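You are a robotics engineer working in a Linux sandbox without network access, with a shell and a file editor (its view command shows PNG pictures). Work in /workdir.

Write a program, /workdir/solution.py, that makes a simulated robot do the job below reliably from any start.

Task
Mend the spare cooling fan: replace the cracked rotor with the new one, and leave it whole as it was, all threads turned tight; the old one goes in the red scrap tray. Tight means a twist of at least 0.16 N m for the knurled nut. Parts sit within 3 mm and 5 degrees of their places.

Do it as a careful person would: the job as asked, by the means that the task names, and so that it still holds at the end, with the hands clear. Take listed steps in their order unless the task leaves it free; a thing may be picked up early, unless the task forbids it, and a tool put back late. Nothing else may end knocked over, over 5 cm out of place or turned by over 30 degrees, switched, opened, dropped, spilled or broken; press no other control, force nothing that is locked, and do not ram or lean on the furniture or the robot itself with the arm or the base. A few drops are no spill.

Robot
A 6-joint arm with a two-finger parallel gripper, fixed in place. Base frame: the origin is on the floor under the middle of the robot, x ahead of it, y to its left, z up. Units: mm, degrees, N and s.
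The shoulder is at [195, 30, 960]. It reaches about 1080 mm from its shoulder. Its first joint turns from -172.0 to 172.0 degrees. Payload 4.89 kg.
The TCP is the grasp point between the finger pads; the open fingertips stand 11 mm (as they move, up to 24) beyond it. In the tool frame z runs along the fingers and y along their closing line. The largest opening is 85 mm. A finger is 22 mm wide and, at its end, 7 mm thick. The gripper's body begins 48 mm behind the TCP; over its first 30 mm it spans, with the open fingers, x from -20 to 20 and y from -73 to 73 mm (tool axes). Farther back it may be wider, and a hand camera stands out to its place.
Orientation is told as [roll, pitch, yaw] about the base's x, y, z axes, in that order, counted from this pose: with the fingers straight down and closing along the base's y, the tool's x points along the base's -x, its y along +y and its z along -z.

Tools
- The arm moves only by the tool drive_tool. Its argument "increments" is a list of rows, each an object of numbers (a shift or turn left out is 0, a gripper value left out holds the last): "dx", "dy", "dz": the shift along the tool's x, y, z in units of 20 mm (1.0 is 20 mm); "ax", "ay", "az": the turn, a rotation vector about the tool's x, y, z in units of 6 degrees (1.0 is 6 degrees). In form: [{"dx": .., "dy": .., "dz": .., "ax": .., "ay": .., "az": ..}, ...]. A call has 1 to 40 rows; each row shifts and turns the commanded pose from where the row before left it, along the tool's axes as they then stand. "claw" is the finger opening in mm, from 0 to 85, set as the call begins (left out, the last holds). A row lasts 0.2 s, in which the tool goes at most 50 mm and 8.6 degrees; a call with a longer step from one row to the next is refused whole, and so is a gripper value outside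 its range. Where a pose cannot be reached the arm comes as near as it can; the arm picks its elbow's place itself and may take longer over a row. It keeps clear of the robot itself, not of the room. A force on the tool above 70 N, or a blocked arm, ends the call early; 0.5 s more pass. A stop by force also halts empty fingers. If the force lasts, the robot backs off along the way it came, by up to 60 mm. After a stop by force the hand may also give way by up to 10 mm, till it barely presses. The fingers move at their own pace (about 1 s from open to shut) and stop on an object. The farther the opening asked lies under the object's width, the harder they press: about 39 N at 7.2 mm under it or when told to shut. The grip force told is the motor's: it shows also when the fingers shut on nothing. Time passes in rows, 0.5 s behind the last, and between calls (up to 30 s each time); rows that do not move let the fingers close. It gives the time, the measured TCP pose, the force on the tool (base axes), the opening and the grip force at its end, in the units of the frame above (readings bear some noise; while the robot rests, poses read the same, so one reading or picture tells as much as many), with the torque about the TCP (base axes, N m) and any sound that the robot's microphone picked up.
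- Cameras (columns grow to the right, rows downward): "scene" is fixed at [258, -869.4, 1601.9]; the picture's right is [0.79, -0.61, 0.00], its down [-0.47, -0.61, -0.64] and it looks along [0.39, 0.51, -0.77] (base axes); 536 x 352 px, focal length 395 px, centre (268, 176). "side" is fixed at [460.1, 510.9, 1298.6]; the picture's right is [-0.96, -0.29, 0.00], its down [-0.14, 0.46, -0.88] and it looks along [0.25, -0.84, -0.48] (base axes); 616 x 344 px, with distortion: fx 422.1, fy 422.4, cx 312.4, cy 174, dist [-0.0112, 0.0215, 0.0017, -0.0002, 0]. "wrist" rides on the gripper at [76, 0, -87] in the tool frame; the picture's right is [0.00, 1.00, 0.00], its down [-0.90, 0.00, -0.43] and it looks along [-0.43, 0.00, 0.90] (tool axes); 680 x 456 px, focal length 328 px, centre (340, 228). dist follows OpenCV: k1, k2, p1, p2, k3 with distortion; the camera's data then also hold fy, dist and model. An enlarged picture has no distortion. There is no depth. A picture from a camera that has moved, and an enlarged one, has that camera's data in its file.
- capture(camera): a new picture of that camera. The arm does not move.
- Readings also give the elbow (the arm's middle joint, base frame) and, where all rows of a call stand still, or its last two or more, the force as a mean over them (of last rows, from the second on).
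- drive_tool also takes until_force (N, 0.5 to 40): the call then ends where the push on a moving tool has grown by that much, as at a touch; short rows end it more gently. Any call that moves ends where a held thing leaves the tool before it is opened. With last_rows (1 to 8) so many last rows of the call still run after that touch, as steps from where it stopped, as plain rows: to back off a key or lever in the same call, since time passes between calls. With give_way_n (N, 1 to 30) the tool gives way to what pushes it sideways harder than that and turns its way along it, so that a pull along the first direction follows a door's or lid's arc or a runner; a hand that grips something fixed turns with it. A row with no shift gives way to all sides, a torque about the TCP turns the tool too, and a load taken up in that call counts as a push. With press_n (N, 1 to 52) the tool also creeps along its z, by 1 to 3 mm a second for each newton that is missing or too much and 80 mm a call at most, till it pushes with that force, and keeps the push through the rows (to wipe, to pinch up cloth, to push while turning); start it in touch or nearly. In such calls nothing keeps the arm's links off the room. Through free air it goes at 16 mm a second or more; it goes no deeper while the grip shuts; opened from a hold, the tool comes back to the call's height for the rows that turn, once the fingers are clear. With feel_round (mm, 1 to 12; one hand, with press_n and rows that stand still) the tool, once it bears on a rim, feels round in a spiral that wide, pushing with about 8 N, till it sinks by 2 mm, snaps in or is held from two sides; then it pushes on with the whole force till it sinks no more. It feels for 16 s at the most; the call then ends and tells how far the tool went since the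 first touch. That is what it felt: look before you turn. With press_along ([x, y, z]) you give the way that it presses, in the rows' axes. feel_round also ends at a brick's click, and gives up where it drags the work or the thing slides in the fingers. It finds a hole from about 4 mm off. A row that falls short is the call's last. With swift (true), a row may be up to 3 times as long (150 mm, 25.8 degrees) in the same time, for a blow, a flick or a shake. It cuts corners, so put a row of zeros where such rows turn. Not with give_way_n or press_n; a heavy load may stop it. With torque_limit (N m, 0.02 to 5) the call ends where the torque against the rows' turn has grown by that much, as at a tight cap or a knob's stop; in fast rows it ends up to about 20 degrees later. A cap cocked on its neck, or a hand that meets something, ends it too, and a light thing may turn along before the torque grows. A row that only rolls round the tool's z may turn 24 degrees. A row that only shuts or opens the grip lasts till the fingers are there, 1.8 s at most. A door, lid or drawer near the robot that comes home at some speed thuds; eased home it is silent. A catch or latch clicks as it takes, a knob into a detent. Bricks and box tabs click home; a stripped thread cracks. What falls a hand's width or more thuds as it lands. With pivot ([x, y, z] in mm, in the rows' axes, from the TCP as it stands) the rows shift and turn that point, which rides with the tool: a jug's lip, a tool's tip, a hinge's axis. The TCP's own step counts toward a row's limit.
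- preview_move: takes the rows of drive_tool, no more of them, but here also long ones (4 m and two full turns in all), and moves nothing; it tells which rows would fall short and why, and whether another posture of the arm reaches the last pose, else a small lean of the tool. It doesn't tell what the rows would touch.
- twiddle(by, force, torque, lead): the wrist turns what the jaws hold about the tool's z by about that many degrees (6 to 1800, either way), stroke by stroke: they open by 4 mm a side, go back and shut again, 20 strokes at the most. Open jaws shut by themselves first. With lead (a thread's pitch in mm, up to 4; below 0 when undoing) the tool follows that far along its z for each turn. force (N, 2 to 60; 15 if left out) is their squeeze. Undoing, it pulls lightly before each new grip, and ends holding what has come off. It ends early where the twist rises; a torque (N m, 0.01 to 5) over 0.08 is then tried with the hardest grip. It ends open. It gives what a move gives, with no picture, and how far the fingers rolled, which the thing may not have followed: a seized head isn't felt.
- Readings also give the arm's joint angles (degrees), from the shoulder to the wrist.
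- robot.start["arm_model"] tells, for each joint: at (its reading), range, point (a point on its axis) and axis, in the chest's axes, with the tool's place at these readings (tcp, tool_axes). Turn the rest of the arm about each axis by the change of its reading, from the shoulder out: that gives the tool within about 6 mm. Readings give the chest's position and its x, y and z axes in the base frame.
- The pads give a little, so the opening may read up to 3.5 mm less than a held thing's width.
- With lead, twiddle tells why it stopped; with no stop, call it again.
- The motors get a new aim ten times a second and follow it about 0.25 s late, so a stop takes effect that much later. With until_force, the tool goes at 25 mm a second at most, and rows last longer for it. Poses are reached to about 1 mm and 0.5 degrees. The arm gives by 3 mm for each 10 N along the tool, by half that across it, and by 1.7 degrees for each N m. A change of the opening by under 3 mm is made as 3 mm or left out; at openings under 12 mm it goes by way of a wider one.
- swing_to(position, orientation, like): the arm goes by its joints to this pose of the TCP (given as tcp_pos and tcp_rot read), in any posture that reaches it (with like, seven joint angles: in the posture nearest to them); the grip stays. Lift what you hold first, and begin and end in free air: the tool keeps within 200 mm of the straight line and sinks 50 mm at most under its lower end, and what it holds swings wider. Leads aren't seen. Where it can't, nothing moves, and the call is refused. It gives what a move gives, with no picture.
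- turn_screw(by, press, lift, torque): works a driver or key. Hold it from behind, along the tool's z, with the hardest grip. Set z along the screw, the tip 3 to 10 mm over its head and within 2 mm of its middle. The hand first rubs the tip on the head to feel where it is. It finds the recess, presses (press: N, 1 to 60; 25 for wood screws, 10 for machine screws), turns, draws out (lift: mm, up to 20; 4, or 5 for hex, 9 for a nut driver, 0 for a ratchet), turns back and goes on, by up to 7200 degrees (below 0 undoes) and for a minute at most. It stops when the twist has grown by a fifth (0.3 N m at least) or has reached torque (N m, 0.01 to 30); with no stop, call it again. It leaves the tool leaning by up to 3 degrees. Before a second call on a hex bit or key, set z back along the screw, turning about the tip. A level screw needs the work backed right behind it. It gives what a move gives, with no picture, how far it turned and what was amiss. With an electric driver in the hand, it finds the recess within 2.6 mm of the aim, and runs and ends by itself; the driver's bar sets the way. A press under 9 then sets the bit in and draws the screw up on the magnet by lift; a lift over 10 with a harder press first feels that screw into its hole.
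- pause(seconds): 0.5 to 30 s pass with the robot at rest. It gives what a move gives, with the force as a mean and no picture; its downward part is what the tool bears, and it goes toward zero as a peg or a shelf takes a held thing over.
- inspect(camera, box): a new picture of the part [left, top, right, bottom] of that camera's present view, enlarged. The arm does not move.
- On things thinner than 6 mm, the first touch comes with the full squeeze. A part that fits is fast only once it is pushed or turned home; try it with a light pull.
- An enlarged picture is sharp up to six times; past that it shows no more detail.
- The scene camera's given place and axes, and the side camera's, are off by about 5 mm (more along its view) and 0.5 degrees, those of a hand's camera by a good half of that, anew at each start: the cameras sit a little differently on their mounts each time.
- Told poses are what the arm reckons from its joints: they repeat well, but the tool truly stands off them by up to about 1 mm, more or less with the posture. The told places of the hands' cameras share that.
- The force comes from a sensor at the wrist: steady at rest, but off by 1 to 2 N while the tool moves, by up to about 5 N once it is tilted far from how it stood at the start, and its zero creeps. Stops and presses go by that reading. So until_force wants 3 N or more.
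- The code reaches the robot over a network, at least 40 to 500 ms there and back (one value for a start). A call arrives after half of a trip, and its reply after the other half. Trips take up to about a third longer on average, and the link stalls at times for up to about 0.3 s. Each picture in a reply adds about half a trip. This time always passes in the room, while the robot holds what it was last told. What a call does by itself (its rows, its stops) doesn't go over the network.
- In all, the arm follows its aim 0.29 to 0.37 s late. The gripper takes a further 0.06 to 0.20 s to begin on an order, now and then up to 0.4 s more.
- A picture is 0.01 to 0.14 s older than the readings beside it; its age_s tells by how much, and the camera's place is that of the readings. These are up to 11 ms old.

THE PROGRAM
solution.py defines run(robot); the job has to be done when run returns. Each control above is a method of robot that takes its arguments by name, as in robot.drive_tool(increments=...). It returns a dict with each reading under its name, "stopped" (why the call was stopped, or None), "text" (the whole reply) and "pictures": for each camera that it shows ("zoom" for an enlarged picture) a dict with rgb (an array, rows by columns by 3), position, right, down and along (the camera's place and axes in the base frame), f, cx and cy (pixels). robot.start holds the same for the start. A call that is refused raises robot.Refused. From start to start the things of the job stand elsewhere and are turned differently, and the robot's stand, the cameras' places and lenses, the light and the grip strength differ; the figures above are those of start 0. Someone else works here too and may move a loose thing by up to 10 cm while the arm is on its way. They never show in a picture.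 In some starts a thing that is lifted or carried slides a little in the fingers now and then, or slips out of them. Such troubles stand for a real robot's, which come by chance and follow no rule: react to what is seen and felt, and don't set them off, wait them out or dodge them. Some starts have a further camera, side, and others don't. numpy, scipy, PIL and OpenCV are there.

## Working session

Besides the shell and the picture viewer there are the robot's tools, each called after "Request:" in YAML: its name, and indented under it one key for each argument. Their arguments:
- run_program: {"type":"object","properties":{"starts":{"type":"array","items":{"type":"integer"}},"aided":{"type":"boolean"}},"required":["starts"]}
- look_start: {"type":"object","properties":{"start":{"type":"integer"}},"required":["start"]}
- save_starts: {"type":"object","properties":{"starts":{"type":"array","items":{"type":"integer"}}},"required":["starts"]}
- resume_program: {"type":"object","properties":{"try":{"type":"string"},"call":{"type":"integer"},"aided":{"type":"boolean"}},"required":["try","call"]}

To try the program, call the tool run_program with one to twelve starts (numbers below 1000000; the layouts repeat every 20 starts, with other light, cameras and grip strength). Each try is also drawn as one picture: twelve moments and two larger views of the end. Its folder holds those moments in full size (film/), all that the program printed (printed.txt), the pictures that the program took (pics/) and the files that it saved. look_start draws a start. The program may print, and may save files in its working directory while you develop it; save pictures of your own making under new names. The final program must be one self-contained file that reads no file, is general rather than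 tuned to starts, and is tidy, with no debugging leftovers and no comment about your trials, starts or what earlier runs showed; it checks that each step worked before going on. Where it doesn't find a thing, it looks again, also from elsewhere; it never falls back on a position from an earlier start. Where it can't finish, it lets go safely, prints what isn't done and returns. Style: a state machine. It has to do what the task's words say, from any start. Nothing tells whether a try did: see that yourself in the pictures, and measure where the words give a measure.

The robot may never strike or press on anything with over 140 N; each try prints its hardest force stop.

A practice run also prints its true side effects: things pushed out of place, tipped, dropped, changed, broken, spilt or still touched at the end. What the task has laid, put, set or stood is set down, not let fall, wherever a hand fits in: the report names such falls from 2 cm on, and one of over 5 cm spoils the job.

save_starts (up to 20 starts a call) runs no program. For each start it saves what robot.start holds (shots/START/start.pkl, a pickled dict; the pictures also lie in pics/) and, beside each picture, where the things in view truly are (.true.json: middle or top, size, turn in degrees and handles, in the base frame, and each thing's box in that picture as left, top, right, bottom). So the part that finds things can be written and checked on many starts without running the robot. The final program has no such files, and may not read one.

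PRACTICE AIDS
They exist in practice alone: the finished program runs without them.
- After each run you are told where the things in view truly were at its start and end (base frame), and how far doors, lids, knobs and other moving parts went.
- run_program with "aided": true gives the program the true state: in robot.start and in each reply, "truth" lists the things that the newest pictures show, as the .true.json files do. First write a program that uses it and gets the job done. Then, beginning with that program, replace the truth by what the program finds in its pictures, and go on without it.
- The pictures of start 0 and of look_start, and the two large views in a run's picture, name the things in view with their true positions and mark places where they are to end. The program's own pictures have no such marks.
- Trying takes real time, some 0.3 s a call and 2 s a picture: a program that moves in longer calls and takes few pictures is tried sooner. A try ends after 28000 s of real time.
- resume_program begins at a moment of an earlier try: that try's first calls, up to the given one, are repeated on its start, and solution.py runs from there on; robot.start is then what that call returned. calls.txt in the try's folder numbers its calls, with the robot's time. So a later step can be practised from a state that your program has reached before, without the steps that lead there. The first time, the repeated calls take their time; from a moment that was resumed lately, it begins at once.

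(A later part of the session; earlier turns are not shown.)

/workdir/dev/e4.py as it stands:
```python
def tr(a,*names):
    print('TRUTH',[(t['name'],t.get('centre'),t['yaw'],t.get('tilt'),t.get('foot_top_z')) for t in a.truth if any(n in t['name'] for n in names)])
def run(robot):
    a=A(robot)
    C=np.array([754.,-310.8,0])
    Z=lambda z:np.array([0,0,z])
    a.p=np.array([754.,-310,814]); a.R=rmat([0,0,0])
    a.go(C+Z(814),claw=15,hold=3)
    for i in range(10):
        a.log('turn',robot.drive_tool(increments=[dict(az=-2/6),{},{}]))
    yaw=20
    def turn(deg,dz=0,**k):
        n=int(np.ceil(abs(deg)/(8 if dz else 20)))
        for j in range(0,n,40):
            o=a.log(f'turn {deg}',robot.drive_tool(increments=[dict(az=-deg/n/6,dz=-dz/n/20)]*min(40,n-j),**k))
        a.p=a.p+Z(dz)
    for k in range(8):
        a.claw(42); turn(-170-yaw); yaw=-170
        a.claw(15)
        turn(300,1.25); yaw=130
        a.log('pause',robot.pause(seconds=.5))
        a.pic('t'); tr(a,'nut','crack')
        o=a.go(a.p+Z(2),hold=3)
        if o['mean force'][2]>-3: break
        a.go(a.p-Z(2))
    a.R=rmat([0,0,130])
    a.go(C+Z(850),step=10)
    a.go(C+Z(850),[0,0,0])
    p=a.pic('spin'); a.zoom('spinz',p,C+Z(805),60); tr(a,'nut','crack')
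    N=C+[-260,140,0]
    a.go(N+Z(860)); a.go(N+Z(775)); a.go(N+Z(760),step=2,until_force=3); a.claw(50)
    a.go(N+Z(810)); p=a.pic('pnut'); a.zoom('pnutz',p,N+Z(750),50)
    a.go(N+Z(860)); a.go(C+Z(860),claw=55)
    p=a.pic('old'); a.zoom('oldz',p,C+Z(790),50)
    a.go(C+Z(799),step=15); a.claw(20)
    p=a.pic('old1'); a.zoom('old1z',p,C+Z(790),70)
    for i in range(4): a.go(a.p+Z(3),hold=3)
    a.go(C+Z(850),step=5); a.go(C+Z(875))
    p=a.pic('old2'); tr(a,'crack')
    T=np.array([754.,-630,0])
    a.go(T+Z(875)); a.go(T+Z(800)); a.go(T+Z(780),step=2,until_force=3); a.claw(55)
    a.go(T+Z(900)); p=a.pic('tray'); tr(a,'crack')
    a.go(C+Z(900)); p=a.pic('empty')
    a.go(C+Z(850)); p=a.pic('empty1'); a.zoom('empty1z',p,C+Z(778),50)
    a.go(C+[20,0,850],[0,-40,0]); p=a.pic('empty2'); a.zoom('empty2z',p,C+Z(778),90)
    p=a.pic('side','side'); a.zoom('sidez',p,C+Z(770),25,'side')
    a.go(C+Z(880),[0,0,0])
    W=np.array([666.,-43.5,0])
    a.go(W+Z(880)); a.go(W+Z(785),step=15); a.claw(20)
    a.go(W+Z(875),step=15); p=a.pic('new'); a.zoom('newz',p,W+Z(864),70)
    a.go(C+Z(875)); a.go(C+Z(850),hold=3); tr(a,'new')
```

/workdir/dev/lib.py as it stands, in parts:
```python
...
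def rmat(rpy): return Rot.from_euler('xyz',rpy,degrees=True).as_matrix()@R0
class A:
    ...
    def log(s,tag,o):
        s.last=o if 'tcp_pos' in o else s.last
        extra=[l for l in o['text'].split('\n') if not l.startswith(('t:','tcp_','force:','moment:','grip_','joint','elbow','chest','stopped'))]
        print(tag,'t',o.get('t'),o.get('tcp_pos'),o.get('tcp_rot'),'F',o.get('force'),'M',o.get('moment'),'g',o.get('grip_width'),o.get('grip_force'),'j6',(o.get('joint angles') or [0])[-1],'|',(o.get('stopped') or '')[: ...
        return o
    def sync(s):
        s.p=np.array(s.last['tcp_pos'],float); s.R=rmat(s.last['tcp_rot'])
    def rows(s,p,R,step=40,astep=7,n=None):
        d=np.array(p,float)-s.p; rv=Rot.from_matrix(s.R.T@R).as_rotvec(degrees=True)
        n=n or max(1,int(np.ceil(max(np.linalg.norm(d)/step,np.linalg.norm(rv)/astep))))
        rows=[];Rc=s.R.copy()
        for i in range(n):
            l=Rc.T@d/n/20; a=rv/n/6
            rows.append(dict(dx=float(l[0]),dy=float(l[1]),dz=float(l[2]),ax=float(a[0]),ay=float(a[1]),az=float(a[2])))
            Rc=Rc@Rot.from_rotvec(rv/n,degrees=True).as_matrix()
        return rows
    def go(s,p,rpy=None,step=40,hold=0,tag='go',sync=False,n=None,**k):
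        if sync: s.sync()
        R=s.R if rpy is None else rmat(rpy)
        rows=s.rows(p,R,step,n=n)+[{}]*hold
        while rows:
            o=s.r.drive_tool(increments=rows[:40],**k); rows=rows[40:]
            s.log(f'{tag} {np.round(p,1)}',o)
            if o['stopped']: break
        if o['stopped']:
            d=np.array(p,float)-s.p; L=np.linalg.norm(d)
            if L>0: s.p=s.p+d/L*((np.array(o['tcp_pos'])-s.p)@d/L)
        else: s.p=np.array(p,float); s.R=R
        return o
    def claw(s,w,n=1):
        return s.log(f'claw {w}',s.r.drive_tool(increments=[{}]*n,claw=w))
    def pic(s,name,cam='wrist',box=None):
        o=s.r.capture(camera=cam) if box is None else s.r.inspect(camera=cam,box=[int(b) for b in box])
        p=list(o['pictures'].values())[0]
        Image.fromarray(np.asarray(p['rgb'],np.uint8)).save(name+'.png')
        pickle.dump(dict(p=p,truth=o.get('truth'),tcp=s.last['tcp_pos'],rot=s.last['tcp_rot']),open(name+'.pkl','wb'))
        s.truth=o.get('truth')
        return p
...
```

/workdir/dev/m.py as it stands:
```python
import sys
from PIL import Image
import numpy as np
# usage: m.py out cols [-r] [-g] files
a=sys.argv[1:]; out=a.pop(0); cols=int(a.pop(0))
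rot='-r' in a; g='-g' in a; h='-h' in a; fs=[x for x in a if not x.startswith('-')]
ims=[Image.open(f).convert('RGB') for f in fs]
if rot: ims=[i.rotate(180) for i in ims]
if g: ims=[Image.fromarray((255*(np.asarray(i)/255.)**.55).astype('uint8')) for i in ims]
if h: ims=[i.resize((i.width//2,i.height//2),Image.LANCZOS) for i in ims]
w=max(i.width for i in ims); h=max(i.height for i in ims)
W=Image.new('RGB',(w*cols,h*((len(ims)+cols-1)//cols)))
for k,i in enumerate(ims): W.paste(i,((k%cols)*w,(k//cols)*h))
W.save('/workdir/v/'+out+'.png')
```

Request:
resume_program:
  try: "004_start0"
  call: 77
  aided: true

```text
start 0: the program ran to its end; ended at 186 s after 69 calls; force stops 0; side effects: none; picture: runs/005_start0/film.png
truly, at the start (base frame, mm): new rotor middle [666.0, -43.0, 757.0], turned -70.0 degrees; wire guard middle [770.0, -310.0, 808.0], turned -90.0 degrees; knurled nut middle [754.0, -310.0, 795.0], turned -90.0 degrees; retaining cap middle [888.0, -310.0, 809.0], turned -90.0 degrees; retaining cap middle [687.0, -194.0, 809.0], turned -90.0 degrees; retaining cap middle [687.0, -426.0, 809.0], turned -90.0 degrees; cracked rotor middle [754.0, -310.0, 771.0], turned -90.0 degrees; red scrap tray top [754.0, -630.0, 744.0], turned -90.0 degrees
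truly, at the end (base frame, mm): new rotor middle [669.0, -52.0, 757.0], turned -69.0 degrees; wire guard middle [495.0, -479.0, 758.0], turned -90.0 degrees; knurled nut middle [754.0, -310.0, 797.0], turned -112.0 degrees; retaining cap middle [495.0, -249.0, 754.0], turned -90.0 degrees; retaining cap middle [556.0, -209.0, 754.0], turned -30.0 degrees; retaining cap middle [554.0, -289.0, 754.0], turned -150.0 degrees; cracked rotor middle [754.0, -310.0, 771.0], turned -89.0 degrees; red scrap tray top [754.0, -630.0, 744.0], turned -90.0 degrees; leaflet middle [1035.0, -273.0, 873.0], turned -92.0 degrees; red scrap tray middle [754.0, -630.0, 755.0], turned -90.0 degrees
s far as the arm can: row 8 (row 8: joint 3 at its end (1 is at the shoulder); short by 32.0 mm and 0.0 degrees)']
go [ 754. -630.  800.] t 156.4 [753.9, -599.4, 802.5] [-0.9, -0.7, 0.2] F [0.0, -0.4, -0.4] M [0.07, 0.0, 0.0] g 20.4 0.0 j6 -49.4 |  
go [ 754. -630.  780.] t 159.1 [754.3, -599.8, 782.8] [-0.9, -0.7, 0.2] F [0.3, -0.8, -0.4] M [0.11, 0.06, 0.01] g 20.4 0.1 j6 -49.4 |  
claw 55 t 160.7 [754.3, -599.8, 782.8] [-0.9, -0.7, 0.2] F [0.5, -0.8, -0.5] M [0.11, 0.08, 0.01] g 55.6 0.0 j6 -49.4 |  ['mean force: [0.29, -0.87, -0.44]']
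go [ 754. -630.  900.] t 162.2 [751.8, -597.1, 891.8] [-1.0, -0.8, 0.2] F [0.9, -0.9, -1.4] M [0.12, 0.13, 0.02] g 55.6 0.0 j6 -49.4 |  ['out of reach, approached as far as the arm can: row 3 (row 3: joint 3 at its end (1 is at the shoulder); short by 10.0 mm and 0.0 degrees)']
TRUTH [('cracked rotor', [754.0, -310.0, 771.0], -89.0, 0, [754.0, 788.0])]
go [ 754.  -310.8  900. ] t 165.0 [751.1, -277.8, 886.1] [-1.3, -0.9, 0.1] F [0.3, -0.3, 0.3] M [0.07, 0.04, 0.01] g 55.6 0.0 j6 -32.2 |  
go [ 754.  -310.8  850. ] t 166.4 [752.1, -278.9, 835.8] [-1.1, -0.8, 0.2] F [0.4, -0.2, -0.5] M [0.04, 0.06, 0.0] g 55.6 0.0 j6 -32.3 |  
go [ 774.  -310.8  850. ] t 169.0 [771.6, -278.9, 837.3] [-1.5, -41.0, 1.1] F [-0.3, 0.6, 0.9] M [-0.11, 0.04, -0.08] g 55.6 0.0 j6 -32.1 |  
go [ 754.  -310.8  880. ] t 172.1 [751.3, -278.2, 866.3] [-0.8, -1.0, 0.4] F [-0.1, -0.6, -0.2] M [0.09, 0.0, 0.0] g 55.6 0.1 j6 -32.6 |  
go [666.  -43.5 880. ] t 174.5 [662.4, -11.4, 860.1] [-1.3, -0.7, 0.3] F [0.5, -0.9, -0.3] M [0.14, 0.07, 0.0] g 55.6 0.0 j6 -13.8 |  
go [666.  -43.5 785. ] t 176.8 [666.3, -10.9, 778.7] [0.1, -0.9, 0.4] F [-0.7, 4.6, 30.4] M [0.88, 0.41, -0.02] g 59.2 11.1 j6 -14.3 |  
claw 20 t 179.3 [667.3, -13.7, 780.6] [-1.0, -0.9, 0.3] F [-0.8, -0.4, 4.2] M [0.05, 0.13, 0.0] g 19.9 0.0 j6 -14.0 | stopped in row 1: the held thing left the tool; the commanded pose is now the measured one ['mean force: [-0.7, 4.61, 34.27]']
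go [666.  -43.5 875. ] t 181.2 [665.8, -12.0, 869.4] [-1.1, -0.9, 0.3] F [0.3, -1.2, -1.0] M [0.17, 0.05, -0.01] g 19.9 0.1 j6 -13.8 |  
go [ 754.  -310.8  875. ] t 184.2 [755.4, -278.9, 875.2] [-0.9, -0.7, 0.3] F [-0.1, -0.5, -0.5] M [0.06, -0.02, 0.01] g 19.9 0.1 j6 -32.3 |  
go [ 754.  -310.8  850. ] t 185.7 [756.0, -279.4, 850.1] [-1.0, -0.8, 0.3] F [0.1, 0.0, -0.1] M [0.0, 0.02, 0.01] g 19.9 0.2 j6 -32.3 |  ['mean force: [0.01, -0.45, -0.11]']
TRUTH [('new rotor', [669.0, -52.0, 757.0], -69.0, 0, [740.0, 774.0])]
```

```bash
cd /workdir/runs/005_start0; grep -v "^\[{" printed.txt | cut -c1-290 | sed -n '1,42p'
```

```text
go [ 754.  -310.8  814. ] t 88.2 [753.9, -311.0, 814.0] [-0.2, -0.1, -0.2] F [0.3, -0.8, -0.2] M [0.07, 0.06, 0.01] g 30.0 38.3 j6 -34.1 |  ['mean force: [0.09, -0.97, -0.11]']
turn t 89.5 [753.9, -311.0, 814.1] [-0.2, -0.1, 1.4] F [0.3, -0.5, -0.2] M [0.06, 0.04, -0.31] g 30.0 37.8 j6 -35.7 |  ['mean force: [0.27, -0.36, -0.11]']
turn t 90.8 [753.9, -311.0, 814.1] [-0.1, -0.1, 3.5] F [0.0, -0.3, -0.1] M [0.07, -0.01, -0.28] g 30.0 37.7 j6 -37.8 |  ['mean force: [-0.04, -0.36, 0.03]']
turn t 92.2 [753.9, -311.0, 814.1] [0.0, -0.1, 5.3] F [0.4, -0.2, -0.1] M [0.06, 0.05, -0.31] g 30.0 38.1 j6 -39.6 |  ['mean force: [0.31, -0.05, 0.05]']
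turn t 93.5 [753.9, -311.1, 814.1] [0.1, -0.1, 7.5] F [0.2, -0.3, 0.4] M [0.08, 0.03, -0.27] g 30.0 37.8 j6 -41.9 |  ['mean force: [0.19, -0.4, 0.04]']
turn t 94.8 [753.9, -311.1, 814.1] [0.2, -0.1, 9.6] F [0.6, -0.6, -0.5] M [0.14, 0.08, -0.22] g 30.0 37.5 j6 -44.0 |  ['mean force: [0.54, -0.46, -0.37]']
turn t 96.2 [753.9, -311.1, 814.1] [0.4, 0.0, 11.3] F [0.6, -0.4, 0.1] M [0.1, 0.07, -0.21] g 30.0 38.4 j6 -45.6 |  ['mean force: [0.58, -0.35, -0.15]']
turn t 97.5 [753.9, -311.0, 814.1] [0.1, 0.0, 13.6] F [0.6, -0.3, 0.0] M [0.17, 0.14, -0.19] g 30.0 37.7 j6 -48.0 |  ['mean force: [0.76, -0.5, 0.04]']
turn t 98.9 [753.9, -311.0, 814.1] [0.2, 0.0, 15.6] F [0.6, -0.4, -0.6] M [0.07, 0.09, -0.18] g 30.0 37.9 j6 -49.9 |  ['mean force: [0.54, -0.41, -0.44]']
turn t 100.2 [753.9, -311.0, 814.1] [0.2, 0.0, 17.7] F [0.2, 0.1, -0.1] M [0.0, 0.03, -0.16] g 30.0 38.1 j6 -52.0 |  ['mean force: [0.26, -0.05, -0.25]']
turn t 101.5 [753.9, -311.0, 814.1] [0.2, 0.0, 19.7] F [0.4, -0.4, -0.3] M [0.08, 0.05, -0.13] g 30.0 37.6 j6 -54.0 |  ['mean force: [0.31, -0.32, -0.16]']
claw 42 t 102.8 [753.9, -311.0, 814.1] [0.2, 0.0, 20.2] F [0.1, -0.7, -0.9] M [0.11, 0.02, 0.01] g 42.0 0.1 j6 -54.5 |  ['mean force: [0.23, -0.67, -0.67]']
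turn -190 t 105.6 [753.9, -310.8, 814.0] [0.0, 0.0, -170.3] F [-0.3, -1.1, -0.3] M [0.17, -0.04, 0.01] g 42.0 0.1 j6 136.0 |  
claw 15 t 106.9 [753.9, -311.0, 814.0] [0.0, 0.0, -170.2] F [-0.3, -1.6, 0.2] M [0.13, -0.07, -0.02] g 29.6 38.4 j6 135.9 |  ['mean force: [-0.32, -1.39, -0.05]']
turn 300 t 115.2 [753.5, -311.2, 815.1] [0.2, 0.1, 130.1] F [-2.7, -2.4, 2.1] M [0.12, -0.01, -0.03] g 29.6 39.0 j6 -164.4 |  
pause t 116.3 [753.5, -311.2, 815.1] [0.2, 0.1, 130.2] F [-2.5, -2.3, 1.8] M [0.08, 0.02, -0.03] g 29.6 38.6 j6 -164.4 |  ['mean force: [-2.66, -2.46, 2.04]']
TRUTH [('knurled nut', [754.0, -310.0, 797.0], -130.0, 0, [790.0, 804.0]), ('cracked rotor', [754.0, -310.0, 771.0], -90.0, 0, [754.0, 788.0])]
go [ 754.  -310.8  817.2] t 118.2 [753.5, -311.2, 815.1] [0.1, 0.1, 130.2] F [-2.0, -3.2, -2.0] M [0.1, -0.07, -0.03] g 29.6 39.1 j6 -164.4 |  ['mean force: [-1.87, -3.08, -1.77]']
go [ 754.  -310.8  850. ] t 119.6 [754.0, -310.8, 849.6] [0.1, 0.2, 130.0] F [-0.1, -0.5, -0.5] M [0.08, 0.0, 0.0] g 15.1 0.0 j6 -164.2 | stopped in row 4: the held thing left the tool; the commanded pose is now the measured one 
go [ 754.  -310.8  850. ] t 124.1 [754.2, -310.6, 850.0] [-0.3, 0.2, 0.2] F [0.3, -0.8, -0.5] M [0.11, 0.04, 0.0] g 15.1 0.1 j6 -34.3 |  
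TRUTH [('knurled nut', [754.0, -310.0, 797.0], -116.0, 0, [790.0, 804.0]), ('cracked rotor', [754.0, -310.0, 771.0], -90.0, 0, [754.0, 788.0])]
go [ 494.  -170.8  860. ] t 127.1 [493.7, -171.0, 858.1] [-0.3, -0.1, 0.3] F [-0.2, -0.2, -0.2] M [0.05, -0.01, 0.0] g 14.7 0.1 j6 -38.4 |  
go [ 494.  -170.8  775. ] t 128.4 [494.3, -171.5, 773.2] [-0.2, 0.2, 0.3] F [0.5, -0.4, 0.5] M [0.06, 0.06, 0.01] g 14.7 0.1 j6 -38.3 |  
go [ 494.  -170.8  760. ] t 130.4 [494.4, -171.2, 764.1] [-0.2, 0.1, 0.3] F [0.0, -0.7, -0.1] M [0.1, 0.02, 0.01] g 14.7 0.0 j6 -38.3 | stopped in row 7: the force on the tool changed by as much as was asked; the commanded pose now lies on the row's line, as far along as the tool got 
claw 50 t 132.0 [494.4, -171.2, 764.1] [-0.3, 0.1, 0.3] F [0.0, -0.7, -0.2] M [0.1, 0.0, 0.0] g 50.0 0.1 j6 -38.3 |  ['mean force: [-0.02, -0.55, -0.1]']
go [ 494.  -170.8  810. ] t 133.1 [494.1, -171.1, 810.4] [-0.3, 0.1, 0.3] F [0.2, -0.8, -0.7] M [0.12, 0.02, 0.0] g 50.0 0.0 j6 -38.3 |  
go [ 494.  -170.8  860. ] t 134.9 [493.9, -170.8, 859.5] [-0.3, 0.1, 0.3] F [0.2, -0.7, -0.7] M [0.11, 0.04, 0.0] g 50.0 0.0 j6 -38.3 |  
go [ 754.  -310.8  860. ] t 137.2 [754.0, -309.9, 860.3] [-0.2, 0.3, 0.3] F [0.0, -0.5, -0.6] M [0.07, 0.0, 0.0] g 54.8 0.1 j6 -34.4 |  
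go [ 754.  -310.8  799. ] t 139.6 [754.7, -310.9, 799.5] [-0.3, 0.1, 0.3] F [0.4, -0.4, -0.4] M [0.06, 0.07, 0.02] g 54.8 0.0 j6 -34.4 |  
claw 20 t 140.9 [754.7, -311.0, 799.7] [-0.3, 0.1, 0.3] F [0.3, -0.3, -0.1] M [-0.03, 0.03, 0.01] g 38.0 38.4 j6 -34.4 |  ['mean force: [0.31, -0.39, -0.26]']
go [ 754.  -310.8  802. ] t 143.1 [754.5, -310.8, 801.5] [-0.2, 0.1, 0.3] F [-0.7, 0.3, -4.5] M [0.04, -0.03, 0.0] g 38.0 38.3 j6 -34.4 |  ['mean force: [-0.36, -0.02, -3.9]']
go [ 754.  -310.8  805. ] t 144.6 [754.6, -310.8, 801.5] [-0.2, 0.1, 0.3] F [-0.5, -0.4, -11.9] M [0.04, -0.04, 0.0] g 38.0 38.9 j6 -34.4 |  ['mean force: [-0.02, -0.47, -11.17]']
go [ 754.  -310.8  808. ] t 146.2 [754.6, -310.8, 801.5] [-0.2, 0.2, 0.3] F [-1.0, -0.1, -20.8] M [0.01, -0.05, -0.01] g 38.0 38.4 j6 -34.4 |  ['mean force: [-0.42, -0.53, -19.89]']
go [ 754.  -310.8  811. ] t 147.7 [754.6, -310.8, 801.5] [-0.2, 0.2, 0.3] F [-1.6, -0.1, -29.9] M [0.01, -0.06, 0.0] g 38.0 38.9 j6 -34.5 |  ['mean force: [-0.92, -0.49, -28.94]']
go [ 754.  -310.8  850. ] t 149.3 [754.5, -311.2, 840.4] [-0.6, -0.3, 0.1] F [1.0, -0.6, -0.3] M [0.11, 0.15, -0.02] g 17.6 0.0 j6 -34.3 | stopped in row 6: the held thing left the tool; the commanded pose is now the measured one 
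go [ 754.  -310.8  875. ] t 150.9 [754.0, -310.9, 875.0] [-0.5, -0.2, 0.2] F [0.1, -0.6, -0.8] M [0.09, 0.01, -0.01] g 20.4 0.0 j6 -34.4 |  
TRUTH [('cracked rotor', [754.0, -310.0, 771.0], -89.0, 0, [754.0, 788.0])]
go [ 754. -630.  875.] t 154.4 [753.5, -597.8, 877.3] [-0.9, -0.7, 0.2] F [0.7, -0.6, -0.6] M [0.1, 0.09, 0.0] g 20.4 0.0 j6 -49.3 |  ['out of reach, approached as far as the arm can: row 8 (row 8: joint 3 at its end (1 is at the shoulder); short by 32.0 mm and 0.0 degrees)']
go [ 754. -630.  800.] t 156.4 [753.9, -599.4, 802.5] [-0.9, -0.7, 0.2] F [0.0, -0.4, -0.4] M [0.07, 0.0, 0.0] g 20.4 0.0 j6 -49.4 |  
go [ 754. -630.  780.] t 159.1 [754.3, -599.8, 782.8] [-0.9, -0.7, 0.2] F [0.3, -0.8, -0.4] M [0.11, 0.06, 0.01] g 20.4 0.1 j6 -49.4 |  
claw 55 t 160.7 [754.3, -599.8, 782.8] [-0.9, -0.7, 0.2] F [0.5, -0.8, -0.5] M [0.11, 0.08, 0.01] g 55.6 0.0 j6 -49.4 |  ['mean force: [0.29, -0.87, -0.44]']
go [ 754. -630.  900.] t 162.2 [751.8, -597.1, 891.8] [-1.0, -0.8, 0.2] F [0.9, -0.9, -1.4] M [0.12, 0.13, 0.02] g 55.6 0.0 j6 -49.4 |  ['out of reach, approached as far as the arm can: row 3 (row 3: joint 3 at its end (1 is at the shoulder); short by 10.0 mm and 0.0 degrees)']
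```

```bash
cd /workdir; python3 - <<'EOF'
s=open('dev/lib.py').read()
s=s.replace("""        if o['stopped']:
            d=""","""        if 'out of reach' in o['text'] or 'measured one' in o['text']: s.sync()
        elif o['stopped']:
            d=""")
open('dev/lib.py','w').write(s)
s=open('dev/e4.py').read()
s=s.replace("""    for i in range(10):
        a.log('turn',robot.drive_tool(increments=[dict(az=-2/6),{},{}]))
    yaw=20""","    yaw=0")
s=s.replace("turn(300,1.25)","turn(300,300/360*2)")
s=s.replace("""        o=a.go(a.p+Z(2),hold=3)
        if o['mean force'][2]>-3: break
        a.go(a.p-Z(2))""","""        o=a.go(a.p+Z(3),hold=3)
        if o['mean force'][2]>-2: break
        a.go(a.p-Z(3))""")
s=s.replace("a.go(C+Z(799),step=15); a.claw(20)","""T=np.array([754.,-630,0])
    for tl in (0,5,10,20):
        o=robot.preview_move(increments=a.rows(T+Z(875),rmat([0,-tl,-45]),n=1)); print(tl,{k:v for k,v in o.items() if k!='truth'})
    R=rmat([0,-12,-45]); off=-R[:,2]*22.7; off[2]=0
    C0=C; C=C+off
    a.go(C+Z(860),[0,-12,-45])
    a.go(C+Z(800),step=15); a.claw(20)""")
s=s.replace("    T=np.array([754.,-630,0])\n    a.go(T+Z(875));","    T=T+off; C=C0\n    a.go(T+Z(875));")
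s=s.replace("a.go(C+Z(900)); p=a.pic('empty')","a.go(C+Z(900),[0,0,0]); p=a.pic('empty')")
open('dev/e4.py','w').write(s)
EOF
cat dev/lib.py dev/e4.py > solution.py
```

```text
(no output)
```

Request:
resume_program:
  try: "004_start0"
  call: 77
  aided: true

```text
start 0: the program ran to its end; ended at 285 s after 112 calls; force stops 2, the hardest at 70 N; side effects: fn rotor is still touched; picture: runs/006_start0/film.png
truly, at the start (base frame, mm): new rotor middle [666.0, -43.0, 757.0], turned -70.0 degrees; wire guard middle [770.0, -310.0, 808.0], turned -90.0 degrees; knurled nut middle [754.0, -310.0, 795.0], turned -90.0 degrees; retaining cap middle [888.0, -310.0, 809.0], turned -90.0 degrees; retaining cap middle [687.0, -194.0, 809.0], turned -90.0 degrees; retaining cap middle [687.0, -426.0, 809.0], turned -90.0 degrees; cracked rotor middle [754.0, -310.0, 771.0], turned -90.0 degrees; red scrap tray top [754.0, -630.0, 744.0], turned -90.0 degrees
truly, at the end (base frame, mm): new rotor middle [756.0, -308.0, 827.0], turned -68.0 degrees; wire guard middle [495.0, -479.0, 758.0], turned -90.0 degrees; knurled nut middle [754.0, -310.0, 803.0], turned 70.0 degrees; retaining cap middle [495.0, -249.0, 754.0], turned -90.0 degrees; retaining cap middle [535.0, -202.0, 750.0], turned -99.0 degrees; retaining cap middle [554.0, -289.0, 754.0], turned -150.0 degrees; cracked rotor middle [754.0, -309.0, 771.0], turned -87.0 degrees; red scrap tray top [754.0, -630.0, 744.0], turned -90.0 degrees; leaflet middle [1035.0, -273.0, 873.0], turned -92.0 degrees; red scrap tray middle [754.0, -630.0, 755.0], turned -90.0 degrees
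.3, -624.9, 770.9] [-0.6, -10.7, -44.8] F [0.9, -0.1, -0.2] M [0.01, 0.13, -0.02] g 20.4 0.1 j6 -5.7 |  ['stops so far: 2, the hardest at 70 N']
claw 55 t 261.6 [748.3, -624.9, 770.9] [-0.6, -10.7, -44.8] F [0.8, 0.1, -0.2] M [-0.02, 0.12, -0.02] g 55.6 0.0 j6 -5.7 |  ['mean force: [0.94, 0.1, -0.21]', 'stops so far: 2, the hardest at 70 N']
go [ 750.7 -626.7  900. ] t 263.0 [749.6, -625.6, 890.9] [-0.6, -10.7, -44.8] F [0.2, -0.4, -0.6] M [0.06, 0.03, 0.0] g 55.6 0.0 j6 -5.7 |  ['stops so far: 2, the hardest at 70 N']
TRUTH [('cracked rotor', [754.0, -309.0, 771.0], -87.0, 0, [754.0, 788.0])]
go [ 754.  -310.8  900. ] t 265.8 [752.7, -309.9, 893.6] [0.2, 0.2, 0.2] F [0.3, -0.7, -0.7] M [0.11, 0.05, 0.0] g 55.6 0.0 j6 -34.4 |  ['stops so far: 2, the hardest at 70 N']
go [ 754.  -310.8  850. ] t 267.2 [752.2, -309.5, 843.2] [0.4, 0.3, 0.1] F [0.0, -0.2, -0.1] M [0.03, 0.0, 0.0] g 55.6 0.1 j6 -34.4 |  ['stops so far: 2, the hardest at 70 N']
go [ 774.  -310.8  850. ] t 269.8 [772.1, -309.8, 843.6] [0.8, -39.6, -0.4] F [0.0, 0.7, 1.0] M [-0.11, 0.09, -0.08] g 55.6 0.0 j6 -33.9 |  ['stops so far: 2, the hardest at 70 N']
go [ 754.  -310.8  880. ] t 273.0 [752.0, -309.3, 873.6] [0.5, 0.2, -0.1] F [0.7, -0.4, -0.3] M [0.07, 0.11, 0.01] g 55.6 0.1 j6 -34.2 |  ['stops so far: 2, the hardest at 70 N']
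go [666.  -43.5 880. ] t 275.3 [663.9, -42.8, 875.8] [0.3, 0.1, -0.1] F [0.5, -0.3, -0.5] M [0.06, 0.06, 0.0] g 55.6 0.0 j6 -16.8 |  ['stops so far: 2, the hardest at 70 N']
go [666.  -43.5 785. ] t 277.4 [663.2, -42.6, 780.2] [0.5, 0.2, -0.1] F [0.4, -0.4, 0.1] M [0.06, 0.06, 0.02] g 55.6 0.0 j6 -16.9 |  ['stops so far: 2, the hardest at 70 N']
claw 20 t 278.9 [663.4, -42.6, 782.1] [0.3, 0.1, -0.2] F [2.0, -0.4, 2.6] M [0.09, 0.24, 0.01] g 35.3 39.7 j6 -16.8 |  ['mean force: [0.23, -0.23, 2.67]', 'stops so far: 2, the hardest at 70 N']
go [666.  -43.5 875. ] t 280.9 [663.7, -42.6, 870.4] [0.5, 0.2, -0.1] F [0.3, -0.6, -3.4] M [0.1, 0.06, 0.01] g 35.3 38.9 j6 -16.9 |  ['stops so far: 2, the hardest at 70 N']
go [ 754.  -310.8  875. ] t 283.9 [752.3, -309.7, 867.4] [0.5, 0.3, -0.1] F [-0.1, -0.5, -2.7] M [0.08, 0.01, 0.01] g 35.3 38.7 j6 -34.2 |  ['stops so far: 2, the hardest at 70 N']
go [ 754.  -310.8  850. ] t 285.4 [752.7, -308.7, 852.0] [0.1, 0.1, -0.2] F [-1.8, 3.7, 14.6] M [0.0, 0.14, -0.04] g 35.3 39.4 j6 -34.1 |  ['mean force: [-1.94, 3.38, 13.35]', 'stops so far: 2, the hardest at 70 N']
TRUTH [('new rotor', [667.0, -41.0, 845.0], -68.0, 0, [828.0, 863.0])]
```

```bash
cd /workdir/runs/006_start0; grep -v "^\[{" printed.txt | grep -v "^claw 42\|^turn -" | cut -c1-260 | sed 's/, (.cracked rotor.*//' | head -48; python3 ../../dev/m.py a 2 -g spinz.png pnutz.png old1z.png tray.png empty1.png empty1z.png empty2z.png newz.png
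```

```text
go [ 754.  -310.8  814. ] t 88.2 [753.9, -311.0, 814.0] [-0.2, -0.1, -0.2] F [0.3, -0.8, -0.2] M [0.07, 0.06, 0.01] g 30.0 38.3 j6 -34.1 |  ['mean force: [0.09, -0.97, -0.11]']
claw 15 t 93.3 [753.9, -310.9, 813.9] [0.1, -0.2, -170.2] F [0.3, -0.7, -0.3] M [0.05, 0.03, 0.0] g 29.6 38.7 j6 136.0 |  ['mean force: [0.27, -0.55, -0.31]']
turn 300 t 101.6 [753.7, -311.4, 815.2] [0.2, -0.1, 130.0] F [-2.6, -2.6, 1.8] M [-0.12, 0.14, -0.04] g 27.5 38.7 j6 -164.2 |  
pause t 102.8 [753.7, -311.4, 815.2] [0.2, -0.1, 130.0] F [-2.2, -2.4, 1.7] M [-0.09, 0.17, -0.03] g 27.5 38.6 j6 -164.3 |  ['mean force: [-2.18, -2.49, 1.73]']
TRUTH [('knurled nut', [754.0, -310.0, 796.0], -162.0, 0, [789.0, 803.0])
go [ 754.  -310.8  818.7] t 104.6 [753.7, -311.4, 815.3] [0.2, -0.1, 130.0] F [-1.1, -3.4, -4.3] M [-0.12, 0.1, -0.02] g 27.5 39.0 j6 -164.3 |  ['mean force: [-0.79, -3.42, -4.16]']
go [ 754.  -310.8  815.7] t 105.5 [753.7, -311.4, 815.2] [0.2, -0.1, 130.0] F [-2.1, -2.4, 1.8] M [-0.07, 0.19, -0.02] g 27.5 38.3 j6 -164.3 |  
claw 15 t 112.5 [754.0, -310.9, 813.8] [0.2, -0.1, -170.1] F [0.8, -1.1, -0.1] M [-0.02, 0.07, 0.0] g 29.6 38.8 j6 135.9 |  ['mean force: [0.6, -0.7, -0.31]']
turn 300 t 120.9 [753.9, -311.5, 815.1] [0.2, 0.0, 129.8] F [-2.5, -2.8, 2.1] M [-0.03, 0.12, -0.01] g 29.6 38.8 j6 -164.0 |  
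pause t 122.0 [753.9, -311.5, 815.1] [0.2, 0.0, 129.8] F [-1.7, -2.0, 1.9] M [-0.12, 0.18, 0.0] g 29.6 38.6 j6 -164.0 |  ['mean force: [-2.24, -2.55, 1.99]']
TRUTH [('knurled nut', [754.0, -310.0, 798.0], 138.0, 0, [791.0, 805.0])
go [ 754.  -310.8  820.3] t 123.8 [753.9, -311.5, 815.1] [0.2, -0.1, 129.8] F [-0.8, -3.8, -4.0] M [-0.13, 0.13, -0.03] g 29.6 38.7 j6 -164.0 |  ['mean force: [-0.98, -3.63, -3.72]']
go [ 754.  -310.8  817.3] t 124.7 [753.9, -311.5, 815.1] [0.2, 0.0, 129.7] F [-2.0, -2.6, 2.0] M [-0.12, 0.2, -0.03] g 29.6 38.3 j6 -164.0 |  
claw 15 t 131.5 [754.3, -310.8, 813.8] [0.1, 0.1, -170.6] F [0.6, -1.5, -0.2] M [0.03, 0.06, 0.01] g 29.6 38.6 j6 136.3 |  ['mean force: [0.34, -1.03, -0.18]']
turn 300 t 140.0 [753.8, -311.6, 814.9] [0.2, 0.0, 129.7] F [-2.4, -2.9, 2.1] M [0.12, 0.02, -0.03] g 29.6 38.6 j6 -163.9 |  
pause t 141.1 [753.8, -311.6, 814.9] [0.2, 0.0, 129.7] F [-2.6, -2.8, 1.9] M [0.12, -0.02, -0.02] g 29.6 38.9 j6 -164.0 |  ['mean force: [-2.44, -2.93, 2.08]']
TRUTH [('knurled nut', [754.0, -310.0, 799.0], 78.0, 0, [792.0, 806.0])
go [ 754.  -310.8  822. ] t 142.9 [753.8, -311.6, 814.9] [0.2, 0.0, 129.8] F [-0.7, -3.4, -4.2] M [0.12, -0.04, 0.01] g 29.6 38.5 j6 -164.0 |  ['mean force: [-1.34, -3.96, -3.81]']
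go [ 754.  -310.8  819. ] t 143.8 [753.8, -311.6, 814.9] [0.2, 0.1, 129.8] F [-2.9, -3.2, 2.5] M [0.19, -0.06, 0.01] g 29.6 39.0 j6 -164.0 |  
claw 15 t 150.8 [754.3, -311.1, 813.6] [0.1, 0.0, -170.5] F [0.5, -0.2, 0.0] M [0.05, 0.09, 0.0] g 27.5 38.3 j6 136.2 |  ['mean force: [0.55, -0.17, -0.13]']
turn 300 t 159.2 [754.2, -311.7, 815.1] [0.2, 0.1, 129.4] F [2.0, -4.2, 1.0] M [-0.05, 0.16, -0.02] g 27.5 38.8 j6 -163.6 |  
pause t 160.3 [754.2, -311.7, 815.1] [0.1, 0.1, 129.5] F [1.0, -5.4, 1.4] M [-0.06, 0.22, -0.02] g 27.5 38.3 j6 -163.7 |  ['mean force: [0.98, -4.7, 1.5]']
TRUTH [('knurled nut', [754.0, -310.0, 800.0], 17.0, 0, [793.0, 807.0])
go [ 754.  -310.8  823.7] t 162.2 [754.2, -311.7, 815.1] [0.1, 0.1, 129.5] F [2.2, -6.0, -4.3] M [-0.08, 0.15, 0.0] g 27.5 39.1 j6 -163.8 |  ['mean force: [2.01, -6.04, -4.31]']
go [ 754.  -310.8  820.7] t 163.1 [754.2, -311.7, 815.1] [0.1, 0.1, 129.5] F [0.6, -5.1, 1.4] M [-0.06, 0.14, 0.01] g 27.5 38.9 j6 -163.8 |  
claw 15 t 169.9 [754.2, -310.7, 814.1] [0.1, -0.1, -170.8] F [0.5, -0.6, 0.3] M [0.05, 0.06, -0.02] g 29.6 38.2 j6 136.6 |  ['mean force: [0.27, -0.39, -0.11]']
turn 300 t 178.2 [753.9, -311.5, 815.2] [0.2, 0.1, 129.0] F [-2.0, -2.3, 2.0] M [0.16, 0.08, -0.03] g 29.6 38.4 j6 -163.2 |  
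pause t 179.3 [753.9, -311.5, 815.2] [0.1, 0.1, 129.0] F [-2.2, -2.3, 2.0] M [0.16, 0.06, -0.04] g 29.6 38.5 j6 -163.2 |  ['mean force: [-2.1, -2.29, 1.94]']
TRUTH [('knurled nut', [754.0, -310.0, 801.0], -42.0, 0, [794.0, 808.0])
go [ 754.  -310.8  825.3] t 181.2 [753.9, -311.5, 815.3] [0.2, 0.1, 129.0] F [-0.9, -3.3, -4.0] M [0.12, 0.0, -0.03] g 29.6 38.7 j6 -163.2 |  ['mean force: [-1.07, -3.24, -3.57]']
go [ 754.  -310.8  822.3] t 182.1 [753.9, -311.5, 815.2] [0.2, 0.1, 129.0] F [-2.3, -2.3, 2.0] M [0.14, 0.06, -0.04] g 29.6 38.9 j6 -163.2 |  
claw 15 t 188.4 [754.3, -310.9, 814.1] [0.1, 0.0, -171.0] F [0.5, -0.5, -0.1] M [0.08, 0.07, -0.01] g 29.6 39.0 j6 136.8 |  ['mean force: [0.48, -0.48, -0.26]']
turn 300 t 196.7 [754.0, -311.6, 815.3] [0.2, 0.1, 128.9] F [0.4, -4.7, 1.7] M [0.16, 0.01, -0.03] g 29.6 39.0 j6 -163.1 |  
pause t 197.8 [754.0, -311.6, 815.3] [0.2, 0.1, 128.9] F [0.4, -4.7, 1.7] M [0.12, 0.02, -0.01] g 29.6 39.1 j6 -163.2 |  ['mean force: [0.42, -4.6, 1.69]']
TRUTH [('knurled nut', [754.0, -310.0, 803.0], -103.0, 0, [796.0, 810.0])
go [ 754.  -310.8  827. ] t 199.7 [754.1, -311.6, 815.3] [0.2, 0.1, 129.0] F [1.5, -5.6, -4.2] M [0.06, -0.06, 0.0] g 29.6 38.5 j6 -163.2 |  ['mean force: [1.48, -5.62, -4.06]']
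go [ 754.  -310.8  824. ] t 200.6 [754.1, -311.6, 815.3] [0.3, 0.2, 129.0] F [0.1, -4.7, 1.6] M [0.09, -0.01, 0.0] g 29.6 38.6 j6 -163.2 |  
claw 15 t 207.6 [754.1, -310.8, 814.5] [0.2, 0.0, -171.4] F [0.1, -1.9, 0.1] M [-0.04, -0.01, -0.01] g 27.5 38.8 j6 137.2 |  ['mean force: [0.3, -1.21, -0.17]']
turn 300 t 216.0 [753.8, -311.6, 815.7] [0.2, 0.1, 128.7] F [-0.8, -1.3, 4.0] M [-0.09, 0.31, -0.03] g 27.5 39.0 j6 -163.0 |  
pause t 217.1 [753.8, -311.6, 815.7] [0.2, 0.1, 128.9] F [-1.8, -2.2, 4.2] M [-0.09, 0.29, -0.02] g 27.5 39.1 j6 -163.1 |  ['mean force: [-2.11, -2.32, 4.31]']
TRUTH [('knurled nut', [754.0, -310.0, 804.0], -163.0, 0, [797.0, 811.0])
go [ 754.  -310.8  828.7] t 218.9 [753.8, -311.6, 815.7] [0.2, 0.0, 128.8] F [-1.2, -3.9, -1.9] M [0.0, 0.15, 0.02] g 27.5 38.5 j6 -163.1 |  ['mean force: [-1.06, -3.61, -1.74]']
go [ 754.  -310.8  850. ] t 220.2 [753.4, -311.0, 818.0] [0.0, -0.4, 128.8] F [6.5, -8.6, -38.3] M [-0.06, -0.15, 0.02] g 27.5 38.7 j6 -163.1 |  
go [ 754.  -310.8  850. ] t 225.0 [754.6, -311.2, 827.5] [0.2, 0.3, -0.9] F [4.1, -5.1, -22.1] M [0.01, -0.12, 0.04] g 27.5 38.7 j6 -33.4 |  
TRUTH [('knurled nut', [754.0, -310.0, 803.0], 67.0, 0, [796.0, 810.0])
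go [ 494.  -170.8  860. ] t 226.7 [675.1, -265.5, 840.9] [0.1, -0.1, -1.1] F [0.3, -0.2, -0.4] M [0.05, 0.06, 0.0] g 14.5 0.1 j6 -33.8 | stopped in row 3: the held thing left the tool; the commanded pose is now the measured one 
go [ 494.  -170.8  775. ] t 228.7 [493.8, -170.3, 774.7] [0.0, -0.2, -1.2] F [-0.2, -0.2, -0.1] M [0.04, -0.01, 0.02] g 14.5 0.0 j6 -37.1 |  
go [ 494.  -170.8  760. ] t 230.8 [494.1, -170.2, 764.2] [0.1, 0.0, -1.1] F [0.5, -0.3, 0.1] M [0.06, 0.09, 0.02] g 14.5 0.1 j6 -37.0 | stopped in row 8: the force on the tool changed by as much as was asked; the commanded pose now lies on the row's line, as f
```

View /workdir/v/a.png

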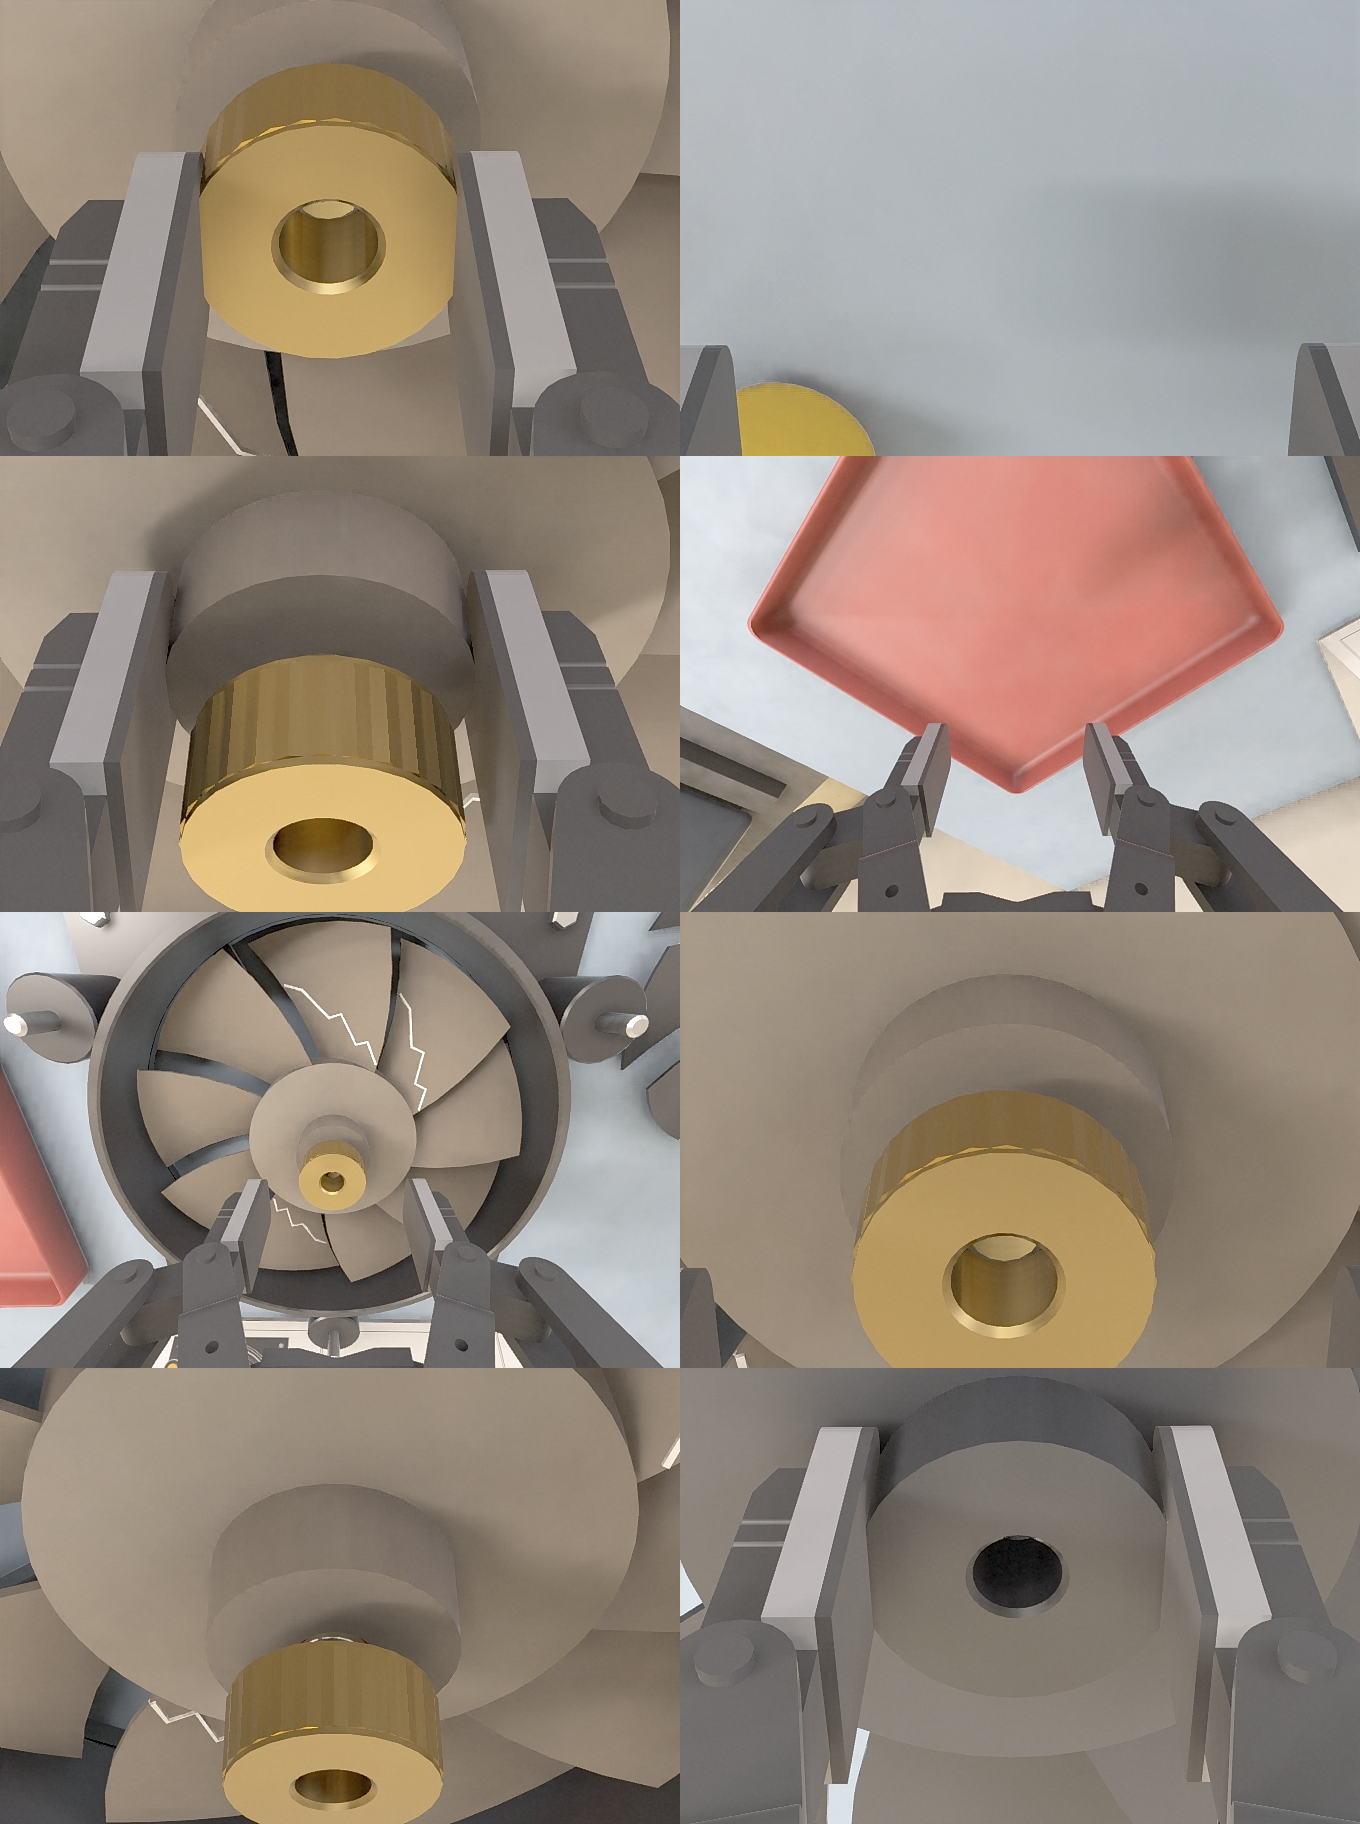

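```bash
cd /workdir; grep -a "^0 \|^5 \|^10 " runs/006_start0/printed.txt | cut -c1-900; python3 - <<'EOF'
s=open('dev/lib.py').read()
s=s.replace("l=Rc.T@d/n/20;","l=Rc.T@(np.round(d*(i+1)/n,1)-np.round(d*i/n,1))/20;")
s=s.replace("    def claw(s","""    def turn(s,deg,dz=0,rate=8,**k):
        n=int(np.ceil(abs(deg)/rate))
        rows=[dict(az=-(round(deg*(i+1)/n,1)-round(deg*i/n,1))/6,dz=-(round(dz*(i+1)/n,1)-round(dz*i/n,1))/20) for i in range(n)]
        o=s.log(f'turn {deg}',s.r.drive_tool(increments=rows,**k))
        if o['stopped']: s.sync()
        else: s.p=s.p+[0,0,dz]; s.R=Rot.from_euler('z',deg,degrees=True).as_matrix()@s.R
        return o
    def claw(s""")
s+='''
def tr(a,*names):
    print('TRUTH',[(t['name'],t.get('centre'),t['yaw'],t.get('tilt'),t.get('foot_top_z')) for t in a.truth if any(n in t['name'] for n in names)])
Z=lambda z:np.array([0,0,z])
'''
open('dev/lib.py','w').write(s)
s=open('dev/e4.py').read()
i=s.index("    def turn("); j=s.index("    a.go(C+Z(850),step=10)")
s=s[:i]+'''    for k in range(14):
        a.claw(42); a.turn(-170-yaw,rate=20); yaw=-170
        a.claw(15)
        z0=a.turn(300,1.2+k%2*.1)['tcp_pos'][2]; yaw=130
        o=a.go(a.p+Z(3),hold=3)
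        a.pic('t'); tr(a,'nut')
        if o['tcp_pos'][2]-z0>2: break
        a.go(a.p-Z(3))
    else: return
'''+s[j:]
s=s.replace("N=C+[-260,140,0]","N=C+[-330,100,0]")
open('dev/e4.py','w').write(s)
EOF
cat dev/lib.py dev/e4.py > solution.py
```

```text
0 {'stopped': None, 'text': 'would fall short: row 1 (row 1: joint 3 at its end (1 is at the shoulder); short by 35.0 mm and 5.0 degrees; no clear posture reaches the last pose from here; it does with the tool turned by [0.0, -30.0, 0.0] degrees about the base axes)', 'would fall short': 'row 1 (row 1: joint 3 at its end (1 is at the shoulder); short by 35.0 mm and 5.0 degrees; no clear posture reaches the last pose from here; it does with the tool turned by [0.0, -30.0, 0.0] degrees about the base axes)', 'pictures': {}}
5 {'stopped': None, 'text': 'every row is in reach', 'every row is in reach': '', 'pictures': {}}
10 {'stopped': None, 'text': 'every row is in reach', 'every row is in reach': '', 'pictures': {}}
```

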